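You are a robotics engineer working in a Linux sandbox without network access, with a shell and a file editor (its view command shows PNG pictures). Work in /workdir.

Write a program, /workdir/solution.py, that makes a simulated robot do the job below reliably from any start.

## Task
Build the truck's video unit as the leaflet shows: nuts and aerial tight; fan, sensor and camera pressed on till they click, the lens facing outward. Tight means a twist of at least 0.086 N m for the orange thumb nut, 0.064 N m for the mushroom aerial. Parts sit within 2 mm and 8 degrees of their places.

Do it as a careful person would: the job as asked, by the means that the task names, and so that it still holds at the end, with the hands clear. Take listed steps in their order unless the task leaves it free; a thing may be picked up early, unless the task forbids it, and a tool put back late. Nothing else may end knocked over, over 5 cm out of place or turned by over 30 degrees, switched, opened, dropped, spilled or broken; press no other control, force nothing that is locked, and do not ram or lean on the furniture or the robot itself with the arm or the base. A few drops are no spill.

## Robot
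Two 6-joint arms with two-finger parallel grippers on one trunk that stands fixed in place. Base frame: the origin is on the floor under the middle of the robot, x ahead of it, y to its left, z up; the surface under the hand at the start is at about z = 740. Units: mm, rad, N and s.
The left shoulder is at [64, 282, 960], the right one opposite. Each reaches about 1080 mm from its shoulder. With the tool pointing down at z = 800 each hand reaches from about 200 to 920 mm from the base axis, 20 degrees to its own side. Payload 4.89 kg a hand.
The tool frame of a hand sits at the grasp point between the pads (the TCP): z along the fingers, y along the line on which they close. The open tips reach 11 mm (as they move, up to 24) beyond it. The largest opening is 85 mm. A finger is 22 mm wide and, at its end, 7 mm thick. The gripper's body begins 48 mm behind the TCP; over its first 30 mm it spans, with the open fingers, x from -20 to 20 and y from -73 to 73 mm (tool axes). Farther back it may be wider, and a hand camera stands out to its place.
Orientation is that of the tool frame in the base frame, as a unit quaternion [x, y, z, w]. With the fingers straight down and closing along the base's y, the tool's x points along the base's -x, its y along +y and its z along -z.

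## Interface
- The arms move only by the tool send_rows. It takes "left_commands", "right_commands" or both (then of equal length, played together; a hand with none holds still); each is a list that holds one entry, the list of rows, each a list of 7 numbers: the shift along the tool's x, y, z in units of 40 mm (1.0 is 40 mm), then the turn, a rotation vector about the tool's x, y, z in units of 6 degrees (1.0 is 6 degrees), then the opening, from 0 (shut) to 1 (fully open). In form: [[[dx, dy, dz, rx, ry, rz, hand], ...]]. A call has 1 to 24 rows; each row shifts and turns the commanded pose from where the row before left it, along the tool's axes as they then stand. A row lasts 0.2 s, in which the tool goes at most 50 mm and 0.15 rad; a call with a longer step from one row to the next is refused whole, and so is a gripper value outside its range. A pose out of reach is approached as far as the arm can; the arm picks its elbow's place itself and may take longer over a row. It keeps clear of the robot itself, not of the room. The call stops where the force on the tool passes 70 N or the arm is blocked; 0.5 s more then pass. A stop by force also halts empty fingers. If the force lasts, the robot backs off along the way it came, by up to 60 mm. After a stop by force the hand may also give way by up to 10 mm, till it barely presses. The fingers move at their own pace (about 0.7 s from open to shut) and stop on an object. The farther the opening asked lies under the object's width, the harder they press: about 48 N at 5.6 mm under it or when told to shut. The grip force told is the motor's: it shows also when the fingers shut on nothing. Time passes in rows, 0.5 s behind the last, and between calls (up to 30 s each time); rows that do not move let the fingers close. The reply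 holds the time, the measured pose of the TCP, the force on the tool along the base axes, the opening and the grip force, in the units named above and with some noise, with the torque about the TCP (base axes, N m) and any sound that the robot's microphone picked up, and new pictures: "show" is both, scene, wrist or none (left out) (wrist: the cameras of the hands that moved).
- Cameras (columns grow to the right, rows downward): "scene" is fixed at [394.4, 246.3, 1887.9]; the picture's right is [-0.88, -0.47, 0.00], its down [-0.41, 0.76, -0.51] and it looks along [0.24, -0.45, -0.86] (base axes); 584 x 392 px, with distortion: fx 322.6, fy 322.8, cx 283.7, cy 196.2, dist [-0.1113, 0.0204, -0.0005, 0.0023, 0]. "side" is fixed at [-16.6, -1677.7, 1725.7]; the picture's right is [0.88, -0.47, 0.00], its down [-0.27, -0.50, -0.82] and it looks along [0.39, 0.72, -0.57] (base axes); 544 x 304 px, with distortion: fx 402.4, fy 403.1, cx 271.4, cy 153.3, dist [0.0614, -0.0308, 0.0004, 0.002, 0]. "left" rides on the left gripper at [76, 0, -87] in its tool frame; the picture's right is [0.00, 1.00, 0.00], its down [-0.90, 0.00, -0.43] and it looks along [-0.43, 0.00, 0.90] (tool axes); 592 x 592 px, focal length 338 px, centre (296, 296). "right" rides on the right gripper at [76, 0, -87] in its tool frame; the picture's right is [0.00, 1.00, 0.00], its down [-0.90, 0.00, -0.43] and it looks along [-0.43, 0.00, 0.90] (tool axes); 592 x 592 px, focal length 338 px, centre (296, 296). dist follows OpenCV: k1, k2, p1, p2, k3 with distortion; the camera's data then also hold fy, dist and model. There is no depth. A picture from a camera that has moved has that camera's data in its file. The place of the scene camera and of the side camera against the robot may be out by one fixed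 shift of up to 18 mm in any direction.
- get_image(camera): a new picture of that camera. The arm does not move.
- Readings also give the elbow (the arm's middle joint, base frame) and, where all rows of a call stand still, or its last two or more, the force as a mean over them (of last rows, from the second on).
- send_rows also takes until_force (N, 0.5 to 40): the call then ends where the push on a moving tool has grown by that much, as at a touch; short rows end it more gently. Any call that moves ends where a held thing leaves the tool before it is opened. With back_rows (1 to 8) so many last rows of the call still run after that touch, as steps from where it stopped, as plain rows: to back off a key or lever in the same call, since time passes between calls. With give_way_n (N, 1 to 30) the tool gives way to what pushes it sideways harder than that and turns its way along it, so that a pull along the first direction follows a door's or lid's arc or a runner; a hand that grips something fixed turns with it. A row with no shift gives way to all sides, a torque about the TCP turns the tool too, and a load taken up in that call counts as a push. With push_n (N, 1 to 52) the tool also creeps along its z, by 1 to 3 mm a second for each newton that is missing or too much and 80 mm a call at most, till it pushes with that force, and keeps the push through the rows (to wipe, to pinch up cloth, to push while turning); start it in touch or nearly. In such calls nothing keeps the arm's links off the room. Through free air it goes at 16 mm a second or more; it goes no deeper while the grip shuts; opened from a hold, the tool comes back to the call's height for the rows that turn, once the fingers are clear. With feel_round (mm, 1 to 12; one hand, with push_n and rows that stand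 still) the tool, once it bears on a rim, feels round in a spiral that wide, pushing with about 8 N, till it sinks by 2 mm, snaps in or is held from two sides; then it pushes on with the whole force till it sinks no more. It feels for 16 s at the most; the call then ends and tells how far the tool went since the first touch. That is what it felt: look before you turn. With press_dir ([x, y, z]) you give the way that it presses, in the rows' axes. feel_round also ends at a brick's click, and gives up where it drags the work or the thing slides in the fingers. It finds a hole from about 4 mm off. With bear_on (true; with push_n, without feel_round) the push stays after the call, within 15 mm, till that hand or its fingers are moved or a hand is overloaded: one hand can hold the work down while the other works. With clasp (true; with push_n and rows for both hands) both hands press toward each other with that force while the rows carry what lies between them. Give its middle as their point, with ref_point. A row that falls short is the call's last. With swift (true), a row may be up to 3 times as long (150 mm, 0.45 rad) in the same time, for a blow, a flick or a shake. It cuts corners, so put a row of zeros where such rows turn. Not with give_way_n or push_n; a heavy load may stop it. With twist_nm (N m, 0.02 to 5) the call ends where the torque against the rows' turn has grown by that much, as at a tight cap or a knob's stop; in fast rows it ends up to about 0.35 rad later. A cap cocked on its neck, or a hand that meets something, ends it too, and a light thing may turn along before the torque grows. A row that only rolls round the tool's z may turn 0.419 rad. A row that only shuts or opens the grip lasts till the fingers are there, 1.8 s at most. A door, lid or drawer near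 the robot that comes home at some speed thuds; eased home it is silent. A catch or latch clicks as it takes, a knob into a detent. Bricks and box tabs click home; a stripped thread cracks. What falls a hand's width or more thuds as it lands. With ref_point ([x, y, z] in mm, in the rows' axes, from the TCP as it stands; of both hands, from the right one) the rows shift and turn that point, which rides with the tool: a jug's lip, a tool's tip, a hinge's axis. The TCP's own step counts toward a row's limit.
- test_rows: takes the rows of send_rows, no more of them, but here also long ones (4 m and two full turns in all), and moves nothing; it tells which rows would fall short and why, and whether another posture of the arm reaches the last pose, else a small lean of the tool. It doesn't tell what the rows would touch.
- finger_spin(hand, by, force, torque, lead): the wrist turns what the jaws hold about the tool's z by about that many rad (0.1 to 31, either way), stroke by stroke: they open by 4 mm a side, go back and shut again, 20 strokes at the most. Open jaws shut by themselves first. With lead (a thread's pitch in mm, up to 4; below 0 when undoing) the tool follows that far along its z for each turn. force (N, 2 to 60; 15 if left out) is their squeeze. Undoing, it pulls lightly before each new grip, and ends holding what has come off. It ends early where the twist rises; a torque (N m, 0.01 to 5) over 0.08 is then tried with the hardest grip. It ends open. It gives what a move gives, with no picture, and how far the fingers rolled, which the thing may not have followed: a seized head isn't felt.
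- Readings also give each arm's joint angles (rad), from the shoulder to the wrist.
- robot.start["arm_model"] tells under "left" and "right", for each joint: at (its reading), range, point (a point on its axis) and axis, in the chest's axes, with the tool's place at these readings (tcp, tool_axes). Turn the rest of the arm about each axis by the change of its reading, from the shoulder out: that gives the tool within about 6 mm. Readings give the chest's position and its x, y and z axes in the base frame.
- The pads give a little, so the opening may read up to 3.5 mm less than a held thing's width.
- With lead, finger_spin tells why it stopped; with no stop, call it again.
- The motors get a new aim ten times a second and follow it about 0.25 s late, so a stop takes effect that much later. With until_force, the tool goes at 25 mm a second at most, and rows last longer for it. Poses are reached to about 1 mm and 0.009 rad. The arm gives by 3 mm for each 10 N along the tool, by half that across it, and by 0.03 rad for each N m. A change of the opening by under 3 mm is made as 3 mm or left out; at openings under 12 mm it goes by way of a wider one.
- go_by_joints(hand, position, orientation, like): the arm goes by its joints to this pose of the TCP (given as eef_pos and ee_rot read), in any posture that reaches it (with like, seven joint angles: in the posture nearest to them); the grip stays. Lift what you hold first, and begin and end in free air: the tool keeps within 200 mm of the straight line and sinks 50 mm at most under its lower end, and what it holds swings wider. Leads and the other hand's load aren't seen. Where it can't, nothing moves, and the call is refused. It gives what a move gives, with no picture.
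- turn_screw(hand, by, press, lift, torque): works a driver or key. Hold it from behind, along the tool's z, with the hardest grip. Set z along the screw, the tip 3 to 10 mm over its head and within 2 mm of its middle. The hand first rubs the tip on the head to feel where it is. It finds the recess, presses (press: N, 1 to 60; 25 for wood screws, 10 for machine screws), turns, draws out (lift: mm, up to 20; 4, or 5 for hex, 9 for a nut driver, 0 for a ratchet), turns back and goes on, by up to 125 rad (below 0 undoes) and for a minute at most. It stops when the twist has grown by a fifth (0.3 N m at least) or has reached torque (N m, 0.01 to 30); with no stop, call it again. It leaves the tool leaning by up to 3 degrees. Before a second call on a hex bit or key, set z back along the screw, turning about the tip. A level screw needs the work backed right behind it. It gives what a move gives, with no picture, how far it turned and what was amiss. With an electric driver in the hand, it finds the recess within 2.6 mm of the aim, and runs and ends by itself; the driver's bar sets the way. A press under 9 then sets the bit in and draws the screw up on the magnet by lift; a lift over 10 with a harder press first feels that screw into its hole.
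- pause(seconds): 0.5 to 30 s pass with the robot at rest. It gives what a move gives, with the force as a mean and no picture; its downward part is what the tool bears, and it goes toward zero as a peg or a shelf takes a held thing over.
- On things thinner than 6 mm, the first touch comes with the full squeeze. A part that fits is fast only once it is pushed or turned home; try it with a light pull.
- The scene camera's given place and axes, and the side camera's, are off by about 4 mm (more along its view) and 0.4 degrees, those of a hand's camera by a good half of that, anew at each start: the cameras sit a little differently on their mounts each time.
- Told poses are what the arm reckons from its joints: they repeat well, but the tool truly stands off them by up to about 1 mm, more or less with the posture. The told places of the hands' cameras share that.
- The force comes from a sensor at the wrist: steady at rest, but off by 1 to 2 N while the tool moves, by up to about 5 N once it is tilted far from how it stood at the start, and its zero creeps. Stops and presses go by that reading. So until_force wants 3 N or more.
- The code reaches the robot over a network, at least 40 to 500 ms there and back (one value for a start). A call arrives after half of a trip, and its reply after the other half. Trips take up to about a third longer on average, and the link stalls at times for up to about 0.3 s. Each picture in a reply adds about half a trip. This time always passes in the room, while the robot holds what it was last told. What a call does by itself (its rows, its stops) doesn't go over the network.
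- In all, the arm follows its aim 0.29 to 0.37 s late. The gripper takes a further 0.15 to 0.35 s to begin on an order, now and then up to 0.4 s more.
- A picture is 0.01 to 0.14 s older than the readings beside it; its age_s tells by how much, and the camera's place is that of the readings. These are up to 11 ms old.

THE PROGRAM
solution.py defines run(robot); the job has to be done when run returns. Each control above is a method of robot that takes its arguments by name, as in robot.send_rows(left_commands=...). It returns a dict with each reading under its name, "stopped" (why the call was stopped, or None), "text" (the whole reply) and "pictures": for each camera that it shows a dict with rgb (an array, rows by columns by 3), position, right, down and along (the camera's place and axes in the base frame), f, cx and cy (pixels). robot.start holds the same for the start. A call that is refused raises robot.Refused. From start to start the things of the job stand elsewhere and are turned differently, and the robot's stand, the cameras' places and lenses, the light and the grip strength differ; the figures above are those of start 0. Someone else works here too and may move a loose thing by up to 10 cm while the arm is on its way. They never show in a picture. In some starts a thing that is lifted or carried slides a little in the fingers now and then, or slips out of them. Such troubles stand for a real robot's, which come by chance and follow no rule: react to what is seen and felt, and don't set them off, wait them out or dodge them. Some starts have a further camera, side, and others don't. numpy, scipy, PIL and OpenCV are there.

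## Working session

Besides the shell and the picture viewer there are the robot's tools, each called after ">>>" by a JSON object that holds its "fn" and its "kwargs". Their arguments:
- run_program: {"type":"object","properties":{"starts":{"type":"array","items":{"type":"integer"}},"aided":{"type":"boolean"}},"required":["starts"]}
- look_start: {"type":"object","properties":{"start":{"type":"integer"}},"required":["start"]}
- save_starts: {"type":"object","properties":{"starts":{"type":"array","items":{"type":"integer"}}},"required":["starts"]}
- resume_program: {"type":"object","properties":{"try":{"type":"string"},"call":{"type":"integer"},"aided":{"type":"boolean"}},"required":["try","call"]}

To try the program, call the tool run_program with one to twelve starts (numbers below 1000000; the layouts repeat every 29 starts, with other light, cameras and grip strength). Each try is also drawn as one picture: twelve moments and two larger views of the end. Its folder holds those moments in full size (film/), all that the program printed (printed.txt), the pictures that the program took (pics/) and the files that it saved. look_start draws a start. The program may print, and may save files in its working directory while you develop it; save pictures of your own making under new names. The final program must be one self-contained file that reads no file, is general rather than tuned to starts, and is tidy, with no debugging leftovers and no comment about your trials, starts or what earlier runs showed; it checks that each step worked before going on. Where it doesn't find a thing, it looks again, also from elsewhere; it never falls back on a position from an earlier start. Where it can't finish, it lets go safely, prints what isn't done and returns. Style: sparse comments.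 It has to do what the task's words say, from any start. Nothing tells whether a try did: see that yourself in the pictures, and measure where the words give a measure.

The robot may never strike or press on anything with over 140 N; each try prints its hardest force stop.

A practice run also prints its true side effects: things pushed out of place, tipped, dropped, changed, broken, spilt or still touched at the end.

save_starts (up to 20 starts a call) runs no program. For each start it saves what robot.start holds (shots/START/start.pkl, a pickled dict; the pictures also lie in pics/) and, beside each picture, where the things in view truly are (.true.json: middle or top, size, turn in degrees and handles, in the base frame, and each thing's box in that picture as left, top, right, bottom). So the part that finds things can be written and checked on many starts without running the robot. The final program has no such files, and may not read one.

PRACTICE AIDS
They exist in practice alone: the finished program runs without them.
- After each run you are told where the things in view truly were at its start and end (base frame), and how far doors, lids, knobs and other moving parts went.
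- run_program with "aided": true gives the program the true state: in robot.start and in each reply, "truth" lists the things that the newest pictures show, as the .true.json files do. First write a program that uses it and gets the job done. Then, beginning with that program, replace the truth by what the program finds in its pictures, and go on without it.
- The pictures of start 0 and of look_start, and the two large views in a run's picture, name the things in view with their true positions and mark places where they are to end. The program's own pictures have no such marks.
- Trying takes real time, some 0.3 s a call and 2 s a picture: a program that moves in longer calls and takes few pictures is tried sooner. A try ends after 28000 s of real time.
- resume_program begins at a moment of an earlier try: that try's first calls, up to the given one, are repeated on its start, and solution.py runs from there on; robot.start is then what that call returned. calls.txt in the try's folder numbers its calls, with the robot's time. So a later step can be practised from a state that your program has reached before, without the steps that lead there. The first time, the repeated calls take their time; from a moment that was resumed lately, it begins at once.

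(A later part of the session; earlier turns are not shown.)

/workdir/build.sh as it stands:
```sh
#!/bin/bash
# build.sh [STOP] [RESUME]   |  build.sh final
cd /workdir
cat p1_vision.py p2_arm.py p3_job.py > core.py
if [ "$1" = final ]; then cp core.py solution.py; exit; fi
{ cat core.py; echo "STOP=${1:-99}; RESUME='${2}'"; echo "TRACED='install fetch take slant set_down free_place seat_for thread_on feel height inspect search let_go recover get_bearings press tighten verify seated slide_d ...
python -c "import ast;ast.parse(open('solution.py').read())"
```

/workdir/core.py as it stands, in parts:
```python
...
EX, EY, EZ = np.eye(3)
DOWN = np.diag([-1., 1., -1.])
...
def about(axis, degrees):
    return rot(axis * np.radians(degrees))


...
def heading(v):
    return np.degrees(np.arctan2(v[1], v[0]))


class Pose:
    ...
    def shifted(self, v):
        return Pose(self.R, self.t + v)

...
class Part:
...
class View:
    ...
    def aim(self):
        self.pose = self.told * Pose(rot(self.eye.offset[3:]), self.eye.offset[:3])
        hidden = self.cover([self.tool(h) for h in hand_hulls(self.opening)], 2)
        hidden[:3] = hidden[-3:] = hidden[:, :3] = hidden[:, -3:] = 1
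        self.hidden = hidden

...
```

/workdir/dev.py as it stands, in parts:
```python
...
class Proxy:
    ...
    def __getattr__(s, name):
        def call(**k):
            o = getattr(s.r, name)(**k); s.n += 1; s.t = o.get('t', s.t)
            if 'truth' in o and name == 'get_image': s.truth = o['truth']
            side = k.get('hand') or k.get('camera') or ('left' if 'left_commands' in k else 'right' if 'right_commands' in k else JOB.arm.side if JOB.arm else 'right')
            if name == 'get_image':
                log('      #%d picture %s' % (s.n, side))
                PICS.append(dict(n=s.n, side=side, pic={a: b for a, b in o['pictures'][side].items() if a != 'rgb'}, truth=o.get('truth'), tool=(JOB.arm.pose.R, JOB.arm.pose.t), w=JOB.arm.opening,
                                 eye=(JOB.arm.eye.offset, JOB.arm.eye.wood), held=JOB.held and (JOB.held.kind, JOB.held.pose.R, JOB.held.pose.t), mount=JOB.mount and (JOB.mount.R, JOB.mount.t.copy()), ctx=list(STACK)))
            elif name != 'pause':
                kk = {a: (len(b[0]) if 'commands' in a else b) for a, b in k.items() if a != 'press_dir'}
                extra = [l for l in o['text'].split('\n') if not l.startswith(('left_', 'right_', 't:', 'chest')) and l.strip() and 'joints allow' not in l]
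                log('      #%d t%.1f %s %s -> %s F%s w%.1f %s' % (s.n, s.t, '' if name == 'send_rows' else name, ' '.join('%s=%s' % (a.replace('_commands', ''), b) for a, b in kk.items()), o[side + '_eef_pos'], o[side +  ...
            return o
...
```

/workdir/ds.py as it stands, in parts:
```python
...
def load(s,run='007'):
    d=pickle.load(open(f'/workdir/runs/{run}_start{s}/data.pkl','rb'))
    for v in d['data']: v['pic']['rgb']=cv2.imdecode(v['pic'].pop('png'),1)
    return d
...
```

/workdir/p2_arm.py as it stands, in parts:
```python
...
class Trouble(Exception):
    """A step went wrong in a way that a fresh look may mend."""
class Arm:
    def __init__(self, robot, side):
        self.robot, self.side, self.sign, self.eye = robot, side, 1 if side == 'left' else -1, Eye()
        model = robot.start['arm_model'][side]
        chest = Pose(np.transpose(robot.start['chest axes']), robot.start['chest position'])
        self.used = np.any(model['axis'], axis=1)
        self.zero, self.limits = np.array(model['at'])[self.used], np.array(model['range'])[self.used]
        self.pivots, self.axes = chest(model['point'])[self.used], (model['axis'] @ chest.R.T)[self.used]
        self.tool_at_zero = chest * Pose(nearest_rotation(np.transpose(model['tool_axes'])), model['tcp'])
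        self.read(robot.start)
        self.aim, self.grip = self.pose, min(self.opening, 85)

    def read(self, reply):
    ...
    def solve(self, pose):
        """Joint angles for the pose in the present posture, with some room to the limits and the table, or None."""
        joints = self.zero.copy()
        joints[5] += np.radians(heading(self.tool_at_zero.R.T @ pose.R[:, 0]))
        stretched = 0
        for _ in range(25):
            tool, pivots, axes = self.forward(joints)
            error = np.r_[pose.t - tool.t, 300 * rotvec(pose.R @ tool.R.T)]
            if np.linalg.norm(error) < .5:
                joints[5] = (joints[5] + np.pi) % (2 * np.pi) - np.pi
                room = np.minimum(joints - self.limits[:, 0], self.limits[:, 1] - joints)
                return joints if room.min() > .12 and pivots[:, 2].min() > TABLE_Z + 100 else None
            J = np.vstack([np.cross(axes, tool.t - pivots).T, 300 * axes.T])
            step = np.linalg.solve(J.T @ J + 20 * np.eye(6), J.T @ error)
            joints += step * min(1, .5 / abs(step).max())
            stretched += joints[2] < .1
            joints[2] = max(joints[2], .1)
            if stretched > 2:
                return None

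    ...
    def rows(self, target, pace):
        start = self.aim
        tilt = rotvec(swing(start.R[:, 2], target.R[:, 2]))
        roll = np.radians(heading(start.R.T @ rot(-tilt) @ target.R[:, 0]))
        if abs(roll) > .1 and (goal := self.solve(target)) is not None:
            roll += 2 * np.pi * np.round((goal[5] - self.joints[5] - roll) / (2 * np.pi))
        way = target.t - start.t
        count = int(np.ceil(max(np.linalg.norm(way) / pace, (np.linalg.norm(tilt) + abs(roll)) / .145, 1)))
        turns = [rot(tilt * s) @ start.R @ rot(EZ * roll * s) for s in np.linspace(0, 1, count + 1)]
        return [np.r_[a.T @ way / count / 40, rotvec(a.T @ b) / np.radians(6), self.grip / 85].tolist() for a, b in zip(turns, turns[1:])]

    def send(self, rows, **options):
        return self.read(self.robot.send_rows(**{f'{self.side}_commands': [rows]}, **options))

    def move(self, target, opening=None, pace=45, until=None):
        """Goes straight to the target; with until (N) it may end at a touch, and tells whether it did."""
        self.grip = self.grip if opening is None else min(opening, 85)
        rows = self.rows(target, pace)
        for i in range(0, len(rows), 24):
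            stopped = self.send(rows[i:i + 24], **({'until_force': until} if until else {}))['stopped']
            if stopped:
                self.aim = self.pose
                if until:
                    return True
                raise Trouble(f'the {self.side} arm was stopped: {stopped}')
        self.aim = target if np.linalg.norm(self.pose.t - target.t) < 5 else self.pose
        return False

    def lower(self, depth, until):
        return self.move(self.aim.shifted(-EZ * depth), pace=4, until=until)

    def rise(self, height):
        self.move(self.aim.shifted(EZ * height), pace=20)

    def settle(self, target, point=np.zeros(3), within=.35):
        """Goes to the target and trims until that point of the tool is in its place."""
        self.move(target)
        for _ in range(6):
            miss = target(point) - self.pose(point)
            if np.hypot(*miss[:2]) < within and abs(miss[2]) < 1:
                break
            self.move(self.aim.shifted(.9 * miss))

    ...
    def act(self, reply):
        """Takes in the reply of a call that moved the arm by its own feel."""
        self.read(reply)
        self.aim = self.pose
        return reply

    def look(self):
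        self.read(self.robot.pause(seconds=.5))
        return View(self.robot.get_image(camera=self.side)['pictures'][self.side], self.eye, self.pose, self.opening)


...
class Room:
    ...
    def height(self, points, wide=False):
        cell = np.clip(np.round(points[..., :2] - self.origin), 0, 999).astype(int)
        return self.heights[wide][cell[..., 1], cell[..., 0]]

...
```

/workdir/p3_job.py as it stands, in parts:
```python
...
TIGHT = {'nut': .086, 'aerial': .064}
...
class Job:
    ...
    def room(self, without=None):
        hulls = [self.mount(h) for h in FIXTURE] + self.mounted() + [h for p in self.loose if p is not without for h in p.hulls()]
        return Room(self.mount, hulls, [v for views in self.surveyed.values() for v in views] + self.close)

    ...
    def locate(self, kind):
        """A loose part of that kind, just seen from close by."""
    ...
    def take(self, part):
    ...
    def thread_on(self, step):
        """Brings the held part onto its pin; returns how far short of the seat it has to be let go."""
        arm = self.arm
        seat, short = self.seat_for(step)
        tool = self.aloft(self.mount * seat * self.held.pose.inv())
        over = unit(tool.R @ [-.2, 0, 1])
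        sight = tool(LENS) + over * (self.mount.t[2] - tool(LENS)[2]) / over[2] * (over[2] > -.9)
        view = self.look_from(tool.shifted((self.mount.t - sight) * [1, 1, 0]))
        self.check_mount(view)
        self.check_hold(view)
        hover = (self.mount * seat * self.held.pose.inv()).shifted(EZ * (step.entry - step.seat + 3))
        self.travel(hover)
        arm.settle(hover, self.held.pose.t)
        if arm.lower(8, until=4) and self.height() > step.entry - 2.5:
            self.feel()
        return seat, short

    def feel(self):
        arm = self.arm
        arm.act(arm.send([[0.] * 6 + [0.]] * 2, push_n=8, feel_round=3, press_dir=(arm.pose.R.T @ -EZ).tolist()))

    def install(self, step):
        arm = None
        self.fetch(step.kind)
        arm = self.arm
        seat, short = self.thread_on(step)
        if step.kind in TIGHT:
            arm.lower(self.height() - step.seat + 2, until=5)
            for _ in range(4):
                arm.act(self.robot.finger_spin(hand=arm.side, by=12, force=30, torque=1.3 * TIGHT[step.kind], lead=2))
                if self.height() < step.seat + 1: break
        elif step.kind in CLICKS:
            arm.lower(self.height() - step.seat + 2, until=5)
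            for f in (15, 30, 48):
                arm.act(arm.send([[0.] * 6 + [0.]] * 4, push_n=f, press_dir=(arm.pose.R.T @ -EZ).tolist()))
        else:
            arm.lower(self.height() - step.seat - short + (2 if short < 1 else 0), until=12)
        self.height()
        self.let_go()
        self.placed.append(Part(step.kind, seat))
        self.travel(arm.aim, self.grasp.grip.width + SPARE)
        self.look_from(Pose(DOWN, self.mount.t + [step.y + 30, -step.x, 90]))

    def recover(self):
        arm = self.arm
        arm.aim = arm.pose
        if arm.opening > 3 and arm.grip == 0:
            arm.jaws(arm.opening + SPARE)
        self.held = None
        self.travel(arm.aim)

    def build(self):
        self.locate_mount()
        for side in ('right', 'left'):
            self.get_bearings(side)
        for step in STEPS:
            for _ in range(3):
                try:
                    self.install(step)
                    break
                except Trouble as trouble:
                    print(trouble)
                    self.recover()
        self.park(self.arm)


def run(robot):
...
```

```bash
cd /workdir && python - <<'E'
import re
s=open('p2_arm.py').read()
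s=s.replace("""        self.read(robot.start)
        self.aim, self.grip""","""        self.spin = np.sign(self.axes[5] @ self.tool_at_zero.R[:, 2])
        self.read(robot.start)
        self.aim, self.grip""")
s=s.replace("joints[5] += np.radians(heading(self.tool_at_zero.R.T @ pose.R[:, 0]))","joints[5] += self.spin * np.radians(heading(self.tool_at_zero.R.T @ pose.R[:, 0]))")
s=s.replace("return joints if room.min() > .12 and pivots","return joints if room.min() > .12 and room[5] > .25 and pivots")
s=s.replace("np.round((goal[5] - self.joints[5] - roll) / (2 * np.pi))","np.round((self.spin * (goal[5] - self.joints[5]) - roll) / (2 * np.pi))")
s=s.replace("""        self.aim = target if np.linalg.norm(self.pose.t - target.t) < 5 else self.pose
        return False

    def lower(self, depth, until):
        return self.move(self.aim.shifted(-EZ * depth), pace=4, until=until)
""","""        self.aim = target
        if np.linalg.norm(self.pose.t - target.t) > 7:
            self.aim = self.pose
            raise Trouble(f'the {self.side} arm fell short')
        return False

    def lower(self, depth, until, pace=3):
        return self.move(self.aim.shifted(-EZ * depth), pace=pace, until=until)
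""")
s=s.replace("def settle(self, target, point=np.zeros(3), within=.35):","def settle(self, target, point=np.zeros(3), within=.5):")
s=s.replace("""        for _ in range(6):
            miss = target(point) - self.pose(point)
            if np.hypot(*miss[:2]) < within and abs(miss[2]) < 1:
                break
            self.move(self.aim.shifted(.9 * miss))""","""        for _ in range(5):
            miss = target(point) - self.pose(point)
            if np.hypot(*miss[:2]) < within and abs(miss[2]) < 1.2:
                break
            self.move(self.aim.shifted(.6 * miss))""")
open('p2_arm.py','w').write(s)
s=open('p3_job.py').read()
s=s.replace("""        if arm.lower(8, until=4) and self.height() > step.entry - 2.5:
            self.feel()
""","""        if arm.lower(8, until=11, pace=2) and self.height() > step.entry - 2.5 and step.kind not in TIGHT:
            self.feel()
""")
s=s.replace("""            arm.lower(self.height() - step.seat + 2, until=5)
            for _ in range(4):
                arm.act(self.robot.finger_spin(hand=arm.side, by=12, force=30, torque=1.3 * TIGHT[step.kind], lead=2))
                if self.height() < step.seat + 1: break
""","""            arm.lower(self.height() - step.seat + 2, until=8, pace=2)
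            self.height()
            arm.look()
            arm.act(arm.send([[0.] * 7] * 5, push_n=5))
            h = self.height()
            n = int(min((3 - arm.spin * arm.joints[5]) / .3, 10))
            lead = 1.
            if n > 3:
                arm.act(arm.send([[0, 0, 0, 0, 0, 2.865, 0]] * n + [[0.] * 7] * 2, push_n=5, twist_nm=.08))
                lead = float(np.clip((h - self.height()) / (n * .3) * 2 * np.pi, .7, 4))
            for _ in range(4):
                r = arm.act(self.robot.finger_spin(hand=arm.side, by=12, force=30, torque=1.4 * TIGHT[step.kind], lead=lead))
                if self.height() < step.seat + 1 or r['stopped']: break
                arm.look()
""")
s=s.replace("""            for f in (15, 30, 48):
                arm.act(arm.send([[0.] * 6 + [0.]] * 4, push_n=f, press_dir=(arm.pose.R.T @ -EZ).tolist()))
""","""            self.height()
            for f in (10, 20, 30, 48):
                r = arm.act(arm.send([[0.] * 6 + [0.]] * 6, push_n=f, press_dir=(arm.pose.R.T @ -EZ).tolist()))
                self.height()
                if 'click' in r['text']: break
""")
s=s.replace("""        for _ in range(6):
            self.take(self.locate(kind))""","""        for _ in range(4):
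            self.take(self.locate(kind))""")
s=s.replace("""            for _ in range(3):
                try:
                    self.install(step)
                    break
                except Trouble as trouble:
                    print(trouble)
                    self.recover()
""","""            for _ in range(3):
                try:
                    self.install(step)
                    break
                except Trouble as trouble:
                    print(trouble)
                    self.recover()
            else:
                self.placed.append(Part(step.kind, Pose(np.eye(3), [step.x, step.y, step.seat])))
""")
open('p3_job.py','w').write(s)
s=open('dev.py').read()
s=s.replace("""o[side + '_opening'], ' | '""","""o[side + '_opening'], ('T%s ' % o[side + '_ft_torque'] if name != 'send_rows' or 'push_n' in k else '') + ' | '""")
open('dev.py','w').write(s)
E
./build.sh 99; python - <<'E'
import sys; sys.path.insert(0,'/workdir')
import pickle, numpy as np
from core import *
class R: start=pickle.load(open('/workdir/shots/0/start.pkl','rb'))
for side in ('left','right'):
    a=Arm(R,side); print(side,a.spin)
    for yaw in range(-180,180,30):
        q=a.solve(Pose(about(EZ,yaw)@DOWN,[650,55,830])); print(yaw, None if q is None else np.round(q,2))
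E
```

```text
left -1.0
-180 [ 0.36  0.66  1.53  2.18  1.57 -2.78]
-150 [ 0.36  0.66  1.53  2.18  1.57 -2.26]
-120 [ 0.36  0.66  1.53  2.18  1.57 -1.73]
-90 [ 0.36  0.66  1.53  2.18  1.57 -1.21]
-60 [ 0.36  0.66  1.53  2.18  1.57 -0.69]
-30 [ 0.36  0.66  1.53  2.18  1.57 -0.16]
0 [0.36 0.66 1.53 2.18 1.57 0.36]
30 [0.36 0.66 1.53 2.18 1.57 0.88]
60 [0.36 0.66 1.53 2.18 1.57 1.41]
90 [0.36 0.66 1.53 2.18 1.57 1.93]
120 [0.36 0.66 1.53 2.18 1.57 2.45]
150 None
right 1.0
-180 [ 0.5   0.79  1.28  2.07  1.57 -2.64]
-150 None
-120 [0.5  0.79 1.28 2.07 1.57 2.59]
-90 [0.5  0.79 1.28 2.07 1.57 2.07]
-60 [0.5  0.79 1.28 2.07 1.57 1.55]
-30 [0.5  0.79 1.28 2.07 1.57 1.02]
0 [0.5  0.79 1.28 2.07 1.57 0.5 ]
30 [ 0.5   0.79  1.28  2.07  1.57 -0.02]
60 [ 0.5   0.79  1.28  2.07  1.57 -0.55]
90 [ 0.5   0.79  1.28  2.07  1.57 -1.07]
120 [ 0.5   0.79  1.28  2.07  1.57 -1.59]
150 [ 0.5   0.79  1.28  2.07  1.57 -2.12]
```

>>> {"fn": "run_program", "kwargs": {"starts": [0,3,6,12,13,19,21,26], "aided": true}}

```text
start 0: the program ran to its end; ended at 3148 s after 2212 calls; force stops 0; side effects: none; picture: runs/010_start0/film.png
truly, at the start (base frame, mm): red grommet middle [583.0, 67.0, 745.0], turned -33.0 degrees; brass standoff middle [617.0, -99.0, 753.0], turned 111.0 degrees; red grommet middle [850.0, 45.0, 745.0], turned -93.0 degrees; brass standoff middle [739.0, 161.0, 753.0], turned -113.0 degrees; red grommet middle [735.0, 232.0, 751.0], turned -102.0 degrees; brass standoff middle [582.0, -37.0, 747.0], turned 39.0 degrees; red grommet middle [683.0, 255.0, 751.0], turned -117.0 degrees; brass standoff middle [756.0, -184.0, 753.0], turned -20.0 degrees; green power board middle [594.0, 195.0, 751.0], turned 1.0 degrees; purple transmitter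 board middle [803.0, -112.0, 756.0], turned -171.0 degrees; orange thumb nut middle [835.0, 184.0, 750.0], turned 26.0 degrees; orange thumb nut middle [788.0, -170.0, 754.0], turned -3.0 degrees; round fan middle [684.0, 166.0, 751.0], turned 177.0 degrees; white camera middle [723.0, 280.0, 760.0], turned 127.0 degrees; yellow position sensor middle [836.0, 90.0, 750.0], turned 49.0 degrees; mushroom aerial middle [876.0, -19.0, 749.0], turned -171.0 degrees
truly, at the end (base frame, mm): red grommet middle [692.0, 75.0, 756.0], turned -54.0 degrees; brass standoff middle [692.0, 75.0, 770.0], turned -95.0 degrees; brass standoff middle [692.0, 35.0, 770.0], turned 75.0 degrees; red grommet middle [692.0, 35.0, 756.0], turned 60.0 degrees; green power board middle [712.0, 55.0, 767.0], turned 90.0 degrees; purple transmitter board middle [712.0, 55.0, 787.0], turned -90.0 degrees; orange thumb nut middle [692.0, 75.0, 789.0], turned 2.0 degrees; orange thumb nut middle [732.0, 34.0, 790.0], turned 63.0 degrees; round fan middle [712.0, 55.0, 795.0], turned -124.0 degrees; white camera middle [712.0, 117.0, 765.0], turned -90.0 degrees; yellow position sensor middle [695.0, -3.0, 758.0], turned 91.0 degrees; mushroom aerial middle [700.0, -93.0, 779.0], turned -107.0 degrees; caddy middle [632.0, 417.0, 757.0], turned -90.0 degrees; folded club t-shirt middle [651.0, -328.0, 771.0], turned -89.0 degrees; folded club t-shirt middle [649.0, -336.0, 750.0], turned -91.0 degrees
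the left arm was stopped: stopped in row 4 (left hand): the held thing left the tool; the commanded pose is now the measured one
no free place on the board
no free place on the board
no free place on the board
the left arm fell short
no fan was found
the right arm fell short
the left arm fell short
no camera was found
no camera was found
the left arm fell short
the right arm fell short
no sensor was found
no aerial was found
no aerial was found
the right arm fell short
placed 19 cpu 219

start 3: the program ran to its end; ended at 2946 s after 2157 calls; force stops 0; side effects: none; picture: runs/010_start3/film.png
truly, at the start (base frame, mm): red grommet middle [820.0, 39.0, 751.0], turned 127.0 degrees; brass standoff middle [846.0, 83.0, 747.0], turned -3.0 degrees; red grommet middle [822.0, 227.0, 751.0], turned -128.0 degrees; brass standoff middle [786.0, 10.0, 753.0], turned -12.0 degrees; red grommet middle [625.0, 317.0, 745.0], turned -169.0 degrees; brass standoff middle [842.0, -112.0, 747.0], turned -169.0 degrees; red grommet middle [584.0, 227.0, 745.0], turned -130.0 degrees; brass standoff middle [766.0, 57.0, 753.0], turned -102.0 degrees; green power board middle [691.0, 290.0, 752.0], turned -2.0 degrees; purple transmitter board middle [606.0, 61.0, 756.0], turned 176.0 degrees; orange thumb nut middle [850.0, 188.0, 748.0], turned -84.0 degrees; orange thumb nut middle [611.0, -76.0, 754.0], turned -50.0 degrees; round fan middle [721.0, 213.0, 751.0], turned -142.0 degrees; white camera middle [595.0, 169.0, 758.0], turned -62.0 degrees; yellow position sensor middle [818.0, -50.0, 753.0], turned 159.0 degrees; mushroom aerial middle [675.0, -60.0, 755.0], turned 127.0 degrees
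truly, at the end (base frame, mm): brass standoff middle [695.0, 74.0, 770.0], turned -25.0 degrees; red grommet middle [696.0, 34.0, 756.0], turned -165.0 degrees; brass standoff middle [696.0, 34.0, 770.0], turned -158.0 degrees; red grommet middle [696.0, 74.0, 756.0], turned -151.0 degrees; green power board middle [715.0, 55.0, 767.0], turned -90.0 degrees; purple transmitter board middle [715.0, 55.0, 787.0], turned 90.0 degrees; orange thumb nut middle [736.0, 34.0, 789.0], turned -29.0 degrees; orange thumb nut middle [696.0, 74.0, 789.0], turned -58.0 degrees; round fan middle [715.0, 55.0, 795.0], turned -158.0 degrees; white camera middle [716.0, 117.0, 765.0], turned -89.0 degrees; yellow position sensor middle [699.0, -4.0, 758.0], turned -168.0 degrees; mushroom aerial middle [705.0, 205.0, 779.0], turned -166.0 degrees; caddy middle [632.0, 417.0, 757.0], turned -90.0 degrees; folded club t-shirt middle [651.0, -328.0, 771.0], turned -89.0 degrees; folded club t-shirt middle [649.0, -336.0, 750.0], turned -91.0 degrees
the left arm fell short
no fan was found
no fan was found
the left arm fell short
the right arm fell short
no camera was found
the left arm fell short
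no sensor was found
no sensor was found
no aerial was found
no aerial was found
the right arm fell short
placed 19 cpu 224

start 6: the program ran to its end; ended at 1482 s after 922 calls; force stops 0; side effects: none; picture: runs/010_start6/film.png
truly, at the start (base frame, mm): red grommet middle [681.0, 315.0, 746.0], turned 178.0 degrees; brass standoff middle [652.0, -169.0, 753.0], turned 59.0 degrees; red grommet middle [734.0, 227.0, 746.0], turned -90.0 degrees; brass standoff middle [482.0, -78.0, 747.0], turned -114.0 degrees; red grommet middle [555.0, -129.0, 751.0], turned 70.0 degrees; brass standoff middle [691.0, -62.0, 753.0], turned 107.0 degrees; red grommet middle [680.0, -17.0, 751.0], turned -178.0 degrees; brass standoff middle [652.0, -78.0, 753.0], turned 146.0 degrees; green power board middle [616.0, 272.0, 752.0], turned -154.0 degrees; purple transmitter board middle [529.0, 51.0, 756.0], turned -40.0 degrees; orange thumb nut middle [737.0, 293.0, 750.0], turned -31.0 degrees; orange thumb nut middle [748.0, 35.0, 748.0], turned -27.0 degrees; round fan middle [737.0, 175.0, 749.0], turned -156.0 degrees; white camera middle [494.0, 195.0, 758.0], turned 169.0 degrees; yellow position sensor middle [499.0, -174.0, 752.0], turned 109.0 degrees; mushroom aerial middle [691.0, 114.0, 756.0], turned -24.0 degrees
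truly, at the end (base frame, mm): brass standoff middle [564.0, 77.0, 751.0], turned -59.0 degrees; red grommet middle [635.0, 66.0, 756.0], turned -103.0 degrees; brass standoff middle [482.0, -78.0, 747.0], turned -114.0 degrees; red grommet middle [594.0, 66.0, 756.0], turned 71.0 degrees; brass standoff middle [609.0, 69.0, 756.0], turned -5.0 degrees; green power board middle [604.0, 45.0, 774.0], turned -91.0 degrees; purple transmitter board middle [564.0, 8.0, 774.0], turned -49.0 degrees; orange thumb nut middle [576.0, 218.0, 754.0], turned 76.0 degrees; orange thumb nut middle [605.0, 207.0, 756.0], turned 64.0 degrees; round fan middle [737.0, 171.0, 749.0], turned -145.0 degrees; white camera middle [493.0, 195.0, 758.0], turned 171.0 degrees; yellow position sensor middle [496.0, -180.0, 751.0], turned 103.0 degrees; mushroom aerial middle [690.0, 103.0, 755.0], turned -98.0 degrees; transponder middle [665.0, 360.0, 748.0], turned -102.0 degrees; roof mount middle [614.0, 46.0, 768.0], turned -90.0 degrees; video kit board middle [615.0, 46.0, 747.0], turned -90.0 degrees
the fingers met something over the grommet
the left arm was stopped: stopped in row 6 (left hand): the held thing left the tool; the commanded pose is now the measured one
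no purple board was found
no purple board was found
no free place on the board
the left arm fell short
eback (most recent call last):
  File "solution.py", line 1298, in run
    JOB.build()
    ~~~~~~~~~^^
  File "solution.py", line 1181, in build
    self.recover()
    ~~~~~~~~~~~~^^
  File "solution.py", line 1233, in g
    try: r = f(*a, **k)
             ~^^^^^^^^^
  File "solution.py", line 1168, in recover
    self.travel(arm.aim)
    ~~~~~~~~~~~^^^^^^^^^
  File "solution.py", line 852, in travel
    arm.move(start, pace=25)
    ~~~~~~~~^^^^^^^^^^^^^^^^
  File "solution.py", line 651, in move
    raise Trouble(f'the {self.side} arm fell short')
<run_path>.Trouble: the left arm fell short

placed 10 cpu 140

start 12: the program ran to its end; ended at 1562 s after 1148 calls; force stops 2, the hardest at 121 N; side effects: none; picture: runs/010_start12/film.png
truly, at the start (base frame, mm): red grommet middle [712.0, 107.0, 751.0], turned 25.0 degrees; brass standoff middle [890.0, 26.0, 745.0], turned 93.0 degrees; red grommet middle [640.0, -26.0, 746.0], turned -85.0 degrees; brass standoff middle [865.0, -4.0, 753.0], turned 113.0 degrees; red grommet middle [705.0, -29.0, 751.0], turned -94.0 degrees; brass standoff middle [633.0, -112.0, 747.0], turned -134.0 degrees; red grommet middle [670.0, 185.0, 751.0], turned 93.0 degrees; brass standoff middle [723.0, -190.0, 753.0], turned -178.0 degrees; green power board middle [728.0, 202.0, 752.0], turned -27.0 degrees; purple transmitter board middle [638.0, 49.0, 754.0], turned 49.0 degrees; orange thumb nut middle [866.0, 323.0, 748.0], turned -168.0 degrees; orange thumb nut middle [868.0, 240.0, 754.0], turned 77.0 degrees; round fan middle [840.0, 180.0, 751.0], turned -90.0 degrees; white camera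 middle [635.0, 176.0, 754.0], turned 105.0 degrees; yellow position sensor middle [868.0, -163.0, 753.0], turned -161.0 degrees; mushroom aerial middle [846.0, -48.0, 756.0], turned 145.0 degrees
truly, at the end (base frame, mm): red grommet middle [785.0, 20.0, 756.0], turned 32.0 degrees; brass standoff middle [890.0, 26.0, 745.0], turned 93.0 degrees; red grommet middle [744.0, 20.0, 756.0], turned -39.0 degrees; brass standoff middle [745.0, 85.0, 758.0], turned 118.0 degrees; red grommet middle [785.0, 60.0, 756.0], turned -102.0 degrees; brass standoff middle [782.0, 88.0, 758.0], turned -147.0 degrees; red grommet middle [745.0, 60.0, 756.0], turned 59.0 degrees; brass standoff middle [711.0, 18.0, 751.0], turned 105.0 degrees; green power board middle [768.0, 43.0, 777.0], turned -71.0 degrees; purple transmitter board middle [752.0, -3.0, 776.0], turned 93.0 degrees; orange thumb nut middle [763.0, 83.0, 759.0], turned 79.0 degrees; orange thumb nut middle [785.0, 33.0, 783.0], turned 17.0 degrees; round fan middle [760.0, 49.0, 790.0], turned -146.0 degrees; white camera middle [767.0, 115.0, 765.0], turned -91.0 degrees; yellow position sensor middle [738.0, -88.0, 753.0], turned 140.0 degrees; mushroom aerial middle [842.0, -66.0, 755.0], turned -142.0 degrees
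the fingers did not get the grommet
no free place on the board
the left arm fell short
no fan was found
no fan was found
the left arm fell short
no way to take the camera
no way to take the camera
the right arm was stopped: stopped in row 1 (right hand): the force on the tool passed its limit at 121 N (the readings are from after the stop); the commanded pose is now the measured one
the right arm was stopped: stopped in row 1 (right hand): the force on the tool passed its limit at 70 N (the readings are from after the stop); the commanded pose is now the measured one
the right arm fell short
back (most recent call last):
  File "solution.py", line 1298, in run
    JOB.build()
    ~~~~~~~~~^^
  File "solution.py", line 1181, in build
    self.recover()
    ~~~~~~~~~~~~^^
  File "solution.py", line 1233, in g
    try: r = f(*a, **k)
             ~^^^^^^^^^
  File "solution.py", line 1168, in recover
    self.travel(arm.aim)
    ~~~~~~~~~~~^^^^^^^^^
  File "solution.py", line 852, in travel
    arm.move(start, pace=25)
    ~~~~~~~~^^^^^^^^^^^^^^^^
  File "solution.py", line 651, in move
    raise Trouble(f'the {self.side} arm fell short')
<run_path>.Trouble: the right arm fell short

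placed 16 cpu 116

start 13: the program ran to its end; ended at 3270 s after 2431 calls; force stops 1, the hardest at 70 N; side effects: none; picture: runs/010_start13/film.png
truly, at the start (base frame, mm): red grommet middle [759.0, 119.0, 751.0], turned -51.0 degrees; brass standoff middle [788.0, -66.0, 747.0], turned 142.0 degrees; red grommet middle [584.0, -65.0, 751.0], turned -30.0 degrees; brass standoff middle [774.0, 84.0, 753.0], turned 10.0 degrees; red grommet middle [767.0, 251.0, 751.0], turned -120.0 degrees; brass standoff middle [561.0, 108.0, 753.0], turned -64.0 degrees; red grommet middle [765.0, 297.0, 751.0], turned 96.0 degrees; brass standoff middle [787.0, -194.0, 747.0], turned 155.0 degrees; green power board middle [662.0, 201.0, 752.0], turned 8.0 degrees; purple transmitter board middle [644.0, -158.0, 756.0], turned -115.0 degrees; orange thumb nut middle [676.0, -44.0, 754.0], turned 103.0 degrees; orange thumb nut middle [655.0, 258.0, 754.0], turned 167.0 degrees; round fan middle [555.0, -7.0, 751.0], turned -55.0 degrees; white camera middle [750.0, 47.0, 760.0], turned 88.0 degrees; yellow position sensor middle [548.0, -104.0, 751.0], turned -3.0 degrees; mushroom aerial middle [764.0, -136.0, 752.0], turned -78.0 degrees
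truly, at the end (base frame, mm): green power board middle [667.0, 55.0, 767.0], turned 90.0 degrees; purple transmitter board middle [667.0, 55.0, 787.0], turned -90.0 degrees; orange thumb nut middle [657.0, -96.0, 756.0], turned 166.0 degrees; orange thumb nut middle [656.0, 207.0, 756.0], turned -77.0 degrees; round fan middle [667.0, 55.0, 795.0], turned -54.0 degrees; white camera middle [667.0, 118.0, 765.0], turned -90.0 degrees; yellow position sensor middle [650.0, -3.0, 758.0], turned 33.0 degrees; mushroom aerial middle [705.0, -76.0, 779.0], turned -164.0 degrees; caddy middle [582.0, 417.0, 757.0], turned -90.0 degrees; folded club t-shirt middle [601.0, -328.0, 771.0], turned -89.0 degrees; folded club t-shirt middle [599.0, -336.0, 750.0], turned -91.0 degrees; stopwatch middle [721.0, 437.0, 748.0], turned -82.0 degrees; transponder middle [715.0, 360.0, 748.0], turned -102.0 degrees
the right arm was stopped: stopped in row 2 (right hand): the force on the tool passed its limit at 70 N (the readings are from after the stop); the commanded pose is now the measured one
no free place on the board
no free place on the board
no free place on the board
no free place on the board
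no free place on the board
no free place on the board
the right arm fell short
no fan was found
no fan was found
the right arm fell short
no camera was found
no camera was found
the left arm fell short
no sensor was found
no sensor was found
no aerial was found
no aerial was found
the left arm fell short
placed 19 cpu 319

start 19: the program ran to its end; ended at 3246 s after 2496 calls; force stops 0; side effects: none; picture: runs/010_start19/film.png
truly, at the start (base frame, mm): red grommet middle [729.0, 208.0, 751.0], turned -130.0 degrees; brass standoff middle [733.0, 296.0, 753.0], turned 77.0 degrees; red grommet middle [622.0, 71.0, 751.0], turned -41.0 degrees; brass standoff middle [849.0, -82.0, 747.0], turned 139.0 degrees; red grommet middle [776.0, 142.0, 751.0], turned 48.0 degrees; brass standoff middle [822.0, 132.0, 753.0], turned 152.0 degrees; red grommet middle [627.0, 111.0, 751.0], turned -132.0 degrees; brass standoff middle [774.0, 72.0, 753.0], turned -177.0 degrees; green power board middle [580.0, 212.0, 750.0], turned 129.0 degrees; purple transmitter board middle [604.0, -8.0, 756.0], turned -174.0 degrees; orange thumb nut middle [849.0, -19.0, 748.0], turned 35.0 degrees; orange thumb nut middle [856.0, 179.0, 748.0], turned -175.0 degrees; round fan middle [737.0, -72.0, 751.0], turned 48.0 degrees; white camera middle [771.0, 193.0, 760.0], turned -108.0 degrees; yellow position sensor middle [599.0, -99.0, 752.0], turned 86.0 degrees; mushroom aerial middle [824.0, -168.0, 753.0], turned 47.0 degrees
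truly, at the end (base frame, mm): green power board middle [715.0, 54.0, 767.0], turned 90.0 degrees; purple transmitter board middle [716.0, 55.0, 787.0], turned -90.0 degrees; orange thumb nut middle [682.0, -95.0, 756.0], turned 134.0 degrees; orange thumb nut middle [695.0, 75.0, 790.0], turned 149.0 degrees; round fan middle [716.0, 55.0, 795.0], turned 54.0 degrees; white camera middle [715.0, 118.0, 765.0], turned -89.0 degrees; yellow position sensor middle [698.0, -3.0, 758.0], turned 133.0 degrees; mushroom aerial middle [723.0, -117.0, 780.0], turned -43.0 degrees; caddy middle [632.0, 417.0, 757.0], turned -90.0 degrees; folded club t-shirt middle [651.0, -328.0, 771.0], turned -89.0 degrees; folded club t-shirt middle [649.0, -336.0, 750.0], turned -91.0 degrees
no free place on the board
no free place on the board
no free place on the board
no free place on the board
the right arm fell short
no fan was found
the left arm fell short
the left arm fell short
no camera was found
no camera was found
the right arm fell short
no sensor was found
no sensor was found
no aerial was found
the right arm fell short
no aerial was found
placed 19 cpu 275

start 21: the program ran to its end; ended at 331 s after 256 calls; force stops 0; side effects: none; picture: runs/010_start21/film.png
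truly, at the start (base frame, mm): red grommet middle [817.0, 234.0, 751.0], turned 155.0 degrees; brass standoff middle [676.0, 176.0, 753.0], turned -16.0 degrees; red grommet middle [701.0, 319.0, 745.0], turned 92.0 degrees; brass standoff middle [815.0, -89.0, 753.0], turned -142.0 degrees; brass standoff middle [717.0, -192.0, 753.0], turned -126.0 degrees; red grommet middle [777.0, 215.0, 751.0], turned -78.0 degrees; brass standoff middle [884.0, -205.0, 745.0], turned 21.0 degrees; green power board middle [756.0, 272.0, 752.0], turned -2.0 degrees; purple transmitter board middle [692.0, 12.0, 756.0], turned -89.0 degrees; orange thumb nut middle [849.0, -167.0, 754.0], turned -97.0 degrees; orange thumb nut middle [663.0, 77.0, 754.0], turned -159.0 degrees; round fan middle [639.0, 242.0, 749.0], turned 153.0 degrees; white camera middle [897.0, 212.0, 754.0], turned 81.0 degrees; yellow position sensor middle [741.0, -56.0, 753.0], turned 159.0 degrees; mushroom aerial middle [720.0, -148.0, 755.0], turned 111.0 degrees; folded club t-shirt middle [701.0, -328.0, 771.0], turned -89.0 degrees
truly, at the end (base frame, mm): brass standoff middle [725.0, 149.0, 753.0], turned -16.0 degrees; red grommet middle [786.0, 74.0, 756.0], turned 90.0 degrees; red grommet middle [746.0, 74.0, 756.0], turned -91.0 degrees; brass standoff middle [884.0, -205.0, 745.0], turned 21.0 degrees; green power board middle [769.0, 59.0, 797.0], turned -90.0 degrees; purple transmitter board middle [693.0, 12.0, 756.0], turned -89.0 degrees; orange thumb nut middle [850.0, -167.0, 754.0], turned -97.0 degrees; orange thumb nut middle [663.0, 76.0, 754.0], turned -159.0 degrees; round fan middle [639.0, 242.0, 749.0], turned 153.0 degrees; white camera middle [897.0, 212.0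, 754.0], turned 81.0 degrees; yellow position sensor middle [742.0, -56.0, 753.0], turned 159.0 degrees; mushroom aerial middle [720.0, -148.0, 755.0], turned 111.0 degrees; orange club t-shirt middle [981.0, -324.0, 779.0], its own corners (two of the hem, then the upper outer ends) [[978.0, -404.0, 746.0], [959.0, -329.0, 745.0], [1079.0, -306.0, 745.0], [909.0, -385.0, 747.0]], the middle of its top edge [1033.0, -232.0, 745.0], 17% lying open; washing basket middle [992.0, -334.0, 782.0], turned 1.0 degrees; folded club t-shirt middle [701.0, -328.0, 771.0], turned -89.0 degrees; folded club t-shirt middle [699.0, -336.0, 750.0], turned -91.0 degrees
the fingers did not get the standoff
the right arm fell short
back (most recent call last):
  File "solution.py", line 1298, in run
    JOB.build()
    ~~~~~~~~~^^
  File "solution.py", line 1181, in build
    self.recover()
    ~~~~~~~~~~~~^^
  File "solution.py", line 1233, in g
    try: r = f(*a, **k)
             ~^^^^^^^^^
  File "solution.py", line 1168, in recover
    self.travel(arm.aim)
    ~~~~~~~~~~~^^^^^^^^^
  File "solution.py", line 852, in travel
    arm.move(start, pace=25)
    ~~~~~~~~^^^^^^^^^^^^^^^^
  File "solution.py", line 651, in move
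    raise Trouble(f'the {self.side} arm fell short')
<run_path>.Trouble: the right arm fell short

placed 6 cpu 13

start 26: the program ran to its end; ended at 1505 s after 1161 calls; force stops 0; side effects: video nut on the floor; picture: runs/010_start26/film.png
truly, at the start (base frame, mm): red grommet middle [653.0, 295.0, 751.0], turned 59.0 degrees; brass standoff middle [573.0, 319.0, 745.0], turned -176.0 degrees; red grommet middle [797.0, 266.0, 745.0], turned 158.0 degrees; brass standoff middle [591.0, 121.0, 753.0], turned 138.0 degrees; red grommet middle [542.0, 17.0, 746.0], turned -91.0 degrees; brass standoff middle [798.0, -177.0, 747.0], turned -154.0 degrees; red grommet middle [798.0, 97.0, 745.0], turned -63.0 degrees; brass standoff middle [618.0, -186.0, 753.0], turned -172.0 degrees; green power board middle [650.0, 228.0, 752.0], turned -79.0 degrees; purple transmitter board middle [750.0, -83.0, 756.0], turned 130.0 degrees; orange thumb nut middle [592.0, 209.0, 754.0], turned 37.0 degrees; orange thumb nut middle [641.0, -92.0, 754.0], turned 172.0 degrees; round fan middle [593.0, 67.0, 751.0], turned 26.0 degrees; white camera middle [729.0, 241.0, 760.0], turned -48.0 degrees; yellow position sensor middle [789.0, -11.0, 747.0], turned -172.0 degrees; mushroom aerial middle [648.0, -137.0, 755.0], turned 180.0 degrees
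truly, at the end (base frame, mm): brass standoff middle [678.0, 70.0, 770.0], turned 47.0 degrees; brass standoff middle [678.0, 30.0, 770.0], turned 84.0 degrees; brass standoff middle [638.0, 31.0, 770.0], turned -138.0 degrees; brass standoff middle [609.0, -189.0, 753.0], turned -172.0 degrees; green power board middle [658.0, 51.0, 767.0], turned -90.0 degrees; purple transmitter board middle [669.0, 93.0, 776.0], turned 102.0 degrees; orange thumb nut middle [733.0, -1.0, 754.0], turned 131.0 degrees; round fan middle [661.0, 49.0, 779.0], turned 12.0 degrees; white camera middle [657.0, 134.0, 761.0], turned -75.0 degrees; yellow position sensor middle [789.0, -11.0, 747.0], turned -172.0 degrees; mushroom aerial middle [632.0, -142.0, 755.0], turned -172.0 degrees; roof mount middle [658.0, 51.0, 768.0], turned -90.0 degrees; video kit board middle [657.0, 51.0, 747.0], turned -90.0 degrees; transponder middle [715.0, 360.0, 748.0], turned -102.0 degrees; thermometer middle [799.0, 360.0, 749.0], turned -84.0 degrees; video unit leaflet middle [963.0, 73.0, 873.0], turned -95.0 degrees
the fingers did not get the standoff
the fingers met something over the standoff
the left arm was stopped: stopped in row 13 (left hand): the held thing left the tool; the commanded pose is now the measured one
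no way to take the standoff
the fingers met something over the standoff
no free place on the board
the left arm was stopped: stopped in row 1 (left hand): the held thing left the tool; the commanded pose is now the measured one
the left arm fell short
no fan was found
no fan was found
the left arm fell short
eback (most recent call last):
  File "solution.py", line 1298, in run
    JOB.build()
    ~~~~~~~~~^^
  File "solution.py", line 1181, in build
    self.recover()
    ~~~~~~~~~~~~^^
  File "solution.py", line 1233, in g
    try: r = f(*a, **k)
             ~^^^^^^^^^
  File "solution.py", line 1168, in recover
    self.travel(arm.aim)
    ~~~~~~~~~~~^^^^^^^^^
  File "solution.py", line 852, in travel
    arm.move(start, pace=25)
    ~~~~~~~~^^^^^^^^^^^^^^^^
  File "solution.py", line 651, in move
    raise Trouble(f'the {self.side} arm fell short')
<run_path>.Trouble: the left arm fell short

placed 14 cpu 127
```

```bash
cd /workdir; grep -n -B3 "TROUBLE the .* fell short" runs/010_start0/log.txt | cut -c1-420 | head -30; grep -n "CHECKPOINT\|^> install" runs/010_start0/log.txt | paste - - | cut -c1-150
```

```text
1101- > let_go []
1102-      #657 t1160.4  left=1 -> [713.9, 53.9, 802.9] F[1.5, 0.8, 1.9] w39.3 
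1103-      #658 t1161.6  left=2 -> [712.3, 54.4, 809.7] F[-0.2, -0.3, 0.7] w39.3 
1104:!!! TROUBLE the left arm fell short
--
1407-   > search []
1408-      #1004 t1589.0  right=1 -> [722.8, 35.6, 898.4] F[-0.5, -0.2, 0.0] w85.1 
1409-      #1005 t1592.5  right=13 -> [423.0, -429.2, 1048.9] F[-0.9, 0.1, 0.6] w85.1 
1410:!!! TROUBLE the right arm fell short
--
1472- > let_go []
1473-      #1033 t1635.8  left=1 -> [712.0, 111.8, 782.4] F[-0.9, 0.2, 2.1] w30.7 
1474-      #1034 t1637.0  left=2 -> [710.5, 112.2, 809.3] F[-0.4, -0.4, 1.7] w30.7 
1475:!!! TROUBLE the left arm fell short
--
1908- > let_go []
1909-      #1438 t2175.3  left=1 -> [695.0, -3.5, 775.6] F[-0.4, 0.0, 1.8] w30.7 
1910-      #1439 t2176.8  left=3 -> [694.4, -2.8, 808.6] F[0.1, -0.6, 1.2] w30.7 
1911:!!! TROUBLE the left arm fell short
--
1935-      #1460 t2199.2  left=1 -> [672.7, 75.3, 900.9] F[-0.6, 0.1, 1.2] w85.1 
1936-      #1461 t2202.2  left=11 -> [431.8, 429.2, 1052.3] F[-0.2, -0.8, 1.7] w85.1 
1937-      #1462 t2206.4  right=12 -> [648.9, 33.4, 889.0] F[-1.7, -1.2, 1.3] w85.1 
1938:!!! TROUBLE the right arm fell short
--
2622-   > search []
2623-      #2208 t3141.8  right=1 -> [728.1, 32.0, 897.9] F[-1.5, -1.0, 0.4] w85.1 
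2624-      #2209 t3145.2  right=13 -> [430.2, -434.0, 1044.1] F[-1.0, -0.5, 1.0] w85.1 
2625:!!! TROUBLE the right arm fell short
49:CHECKPOINT call 61 placed 0 cpu 5	50:> install [Step('grommet', -20, -20, 0, 40)]
79:CHECKPOINT call 74 placed 0 cpu 6	80:> install [Step('grommet', -20, -20, 0, 40)]
127:CHECKPOINT call 99 placed 1 cpu 7	128:> install [Step('grommet', 20, 20, 0, 40)]
179:CHECKPOINT call 128 placed 2 cpu 8	180:> install [Step('grommet', -20, 20, 0, 33.3)]
231:CHECKPOINT call 157 placed 3 cpu 9	232:> install [Step('grommet', 20, -20, 0, 33.3)]
303:CHECKPOINT call 197 placed 4 cpu 10	304:> install [Step('green board', 0, 0, 10, 40)]
355:CHECKPOINT call 223 placed 5 cpu 11	356:> install [Step('standoff', -20, -20, 12, 40)]
402:CHECKPOINT call 247 placed 6 cpu 12	403:> install [Step('standoff', 20, 20, 12, 40)]
456:CHECKPOINT call 278 placed 7 cpu 12	457:> install [Step('standoff', -20, 20, 12, 33.3)]
511:CHECKPOINT call 310 placed 8 cpu 14	512:> install [Step('standoff', 20, -20, 12, 33.3)]
562:CHECKPOINT call 338 placed 9 cpu 14	563:> install [Step('purple board', 0, 0, 26, 40)]
618:CHECKPOINT call 368 placed 10 cpu 15	619:> install [Step('nut', -20, -20, 28, 40)]
704:CHECKPOINT call 415 placed 10 cpu 17	705:> install [Step('nut', -20, -20, 28, 40)]
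866:CHECKPOINT call 506 placed 11 cpu 20	867:> install [Step('nut', 20, 20, 28, 40)]
912:CHECKPOINT call 540 placed 11 cpu 25	913:> install [Step('nut', 20, 20, 28, 40)]
959:CHECKPOINT call 575 placed 11 cpu 31	960:> install [Step('nut', 20, 20, 28, 40)]
1040:CHECKPOINT call 628 placed 12 cpu 33	1041:> install [Step('fan', 0, 0, 38, 46)]
1108:CHECKPOINT call 660 placed 13 cpu 34	1109:> install [Step('fan', 0, 0, 38, 46)]
1307:CHECKPOINT call 889 placed 13 cpu 64	1308:> install [Step('fan', 0, 0, 38, 46)]
1413:CHECKPOINT call 1006 placed 14 cpu 76	1414:> install [Step('camera', -58, 0, 0, 8)]
1479:CHECKPOINT call 1036 placed 15 cpu 77	1480:> install [Step('camera', -58, 0, 0, 8)]
1646:CHECKPOINT call 1213 placed 15 cpu 96	1647:> install [Step('camera', -58, 0, 0, 8)]
1817:CHECKPOINT call 1394 placed 16 cpu 123	1818:> install [Step('sensor', 58, -17, 0, 7.5)]
1915:CHECKPOINT call 1441 placed 17 cpu 127	1916:> install [Step('sensor', 58, -17, 0, 7.5)]
1941:CHECKPOINT call 1463 placed 17 cpu 129	1942:> install [Step('sensor', 58, -17, 0, 7.5)]
2140:CHECKPOINT call 1692 placed 18 cpu 157	2141:> install [Step('aerial', 62, 17, 4, 12)]
2387:CHECKPOINT call 1940 placed 18 cpu 188	2388:> install [Step('aerial', 62, 17, 4, 12)]
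2586:CHECKPOINT call 2169 placed 18 cpu 214	2587:> install [Step('aerial', 62, 17, 4, 12)]
```

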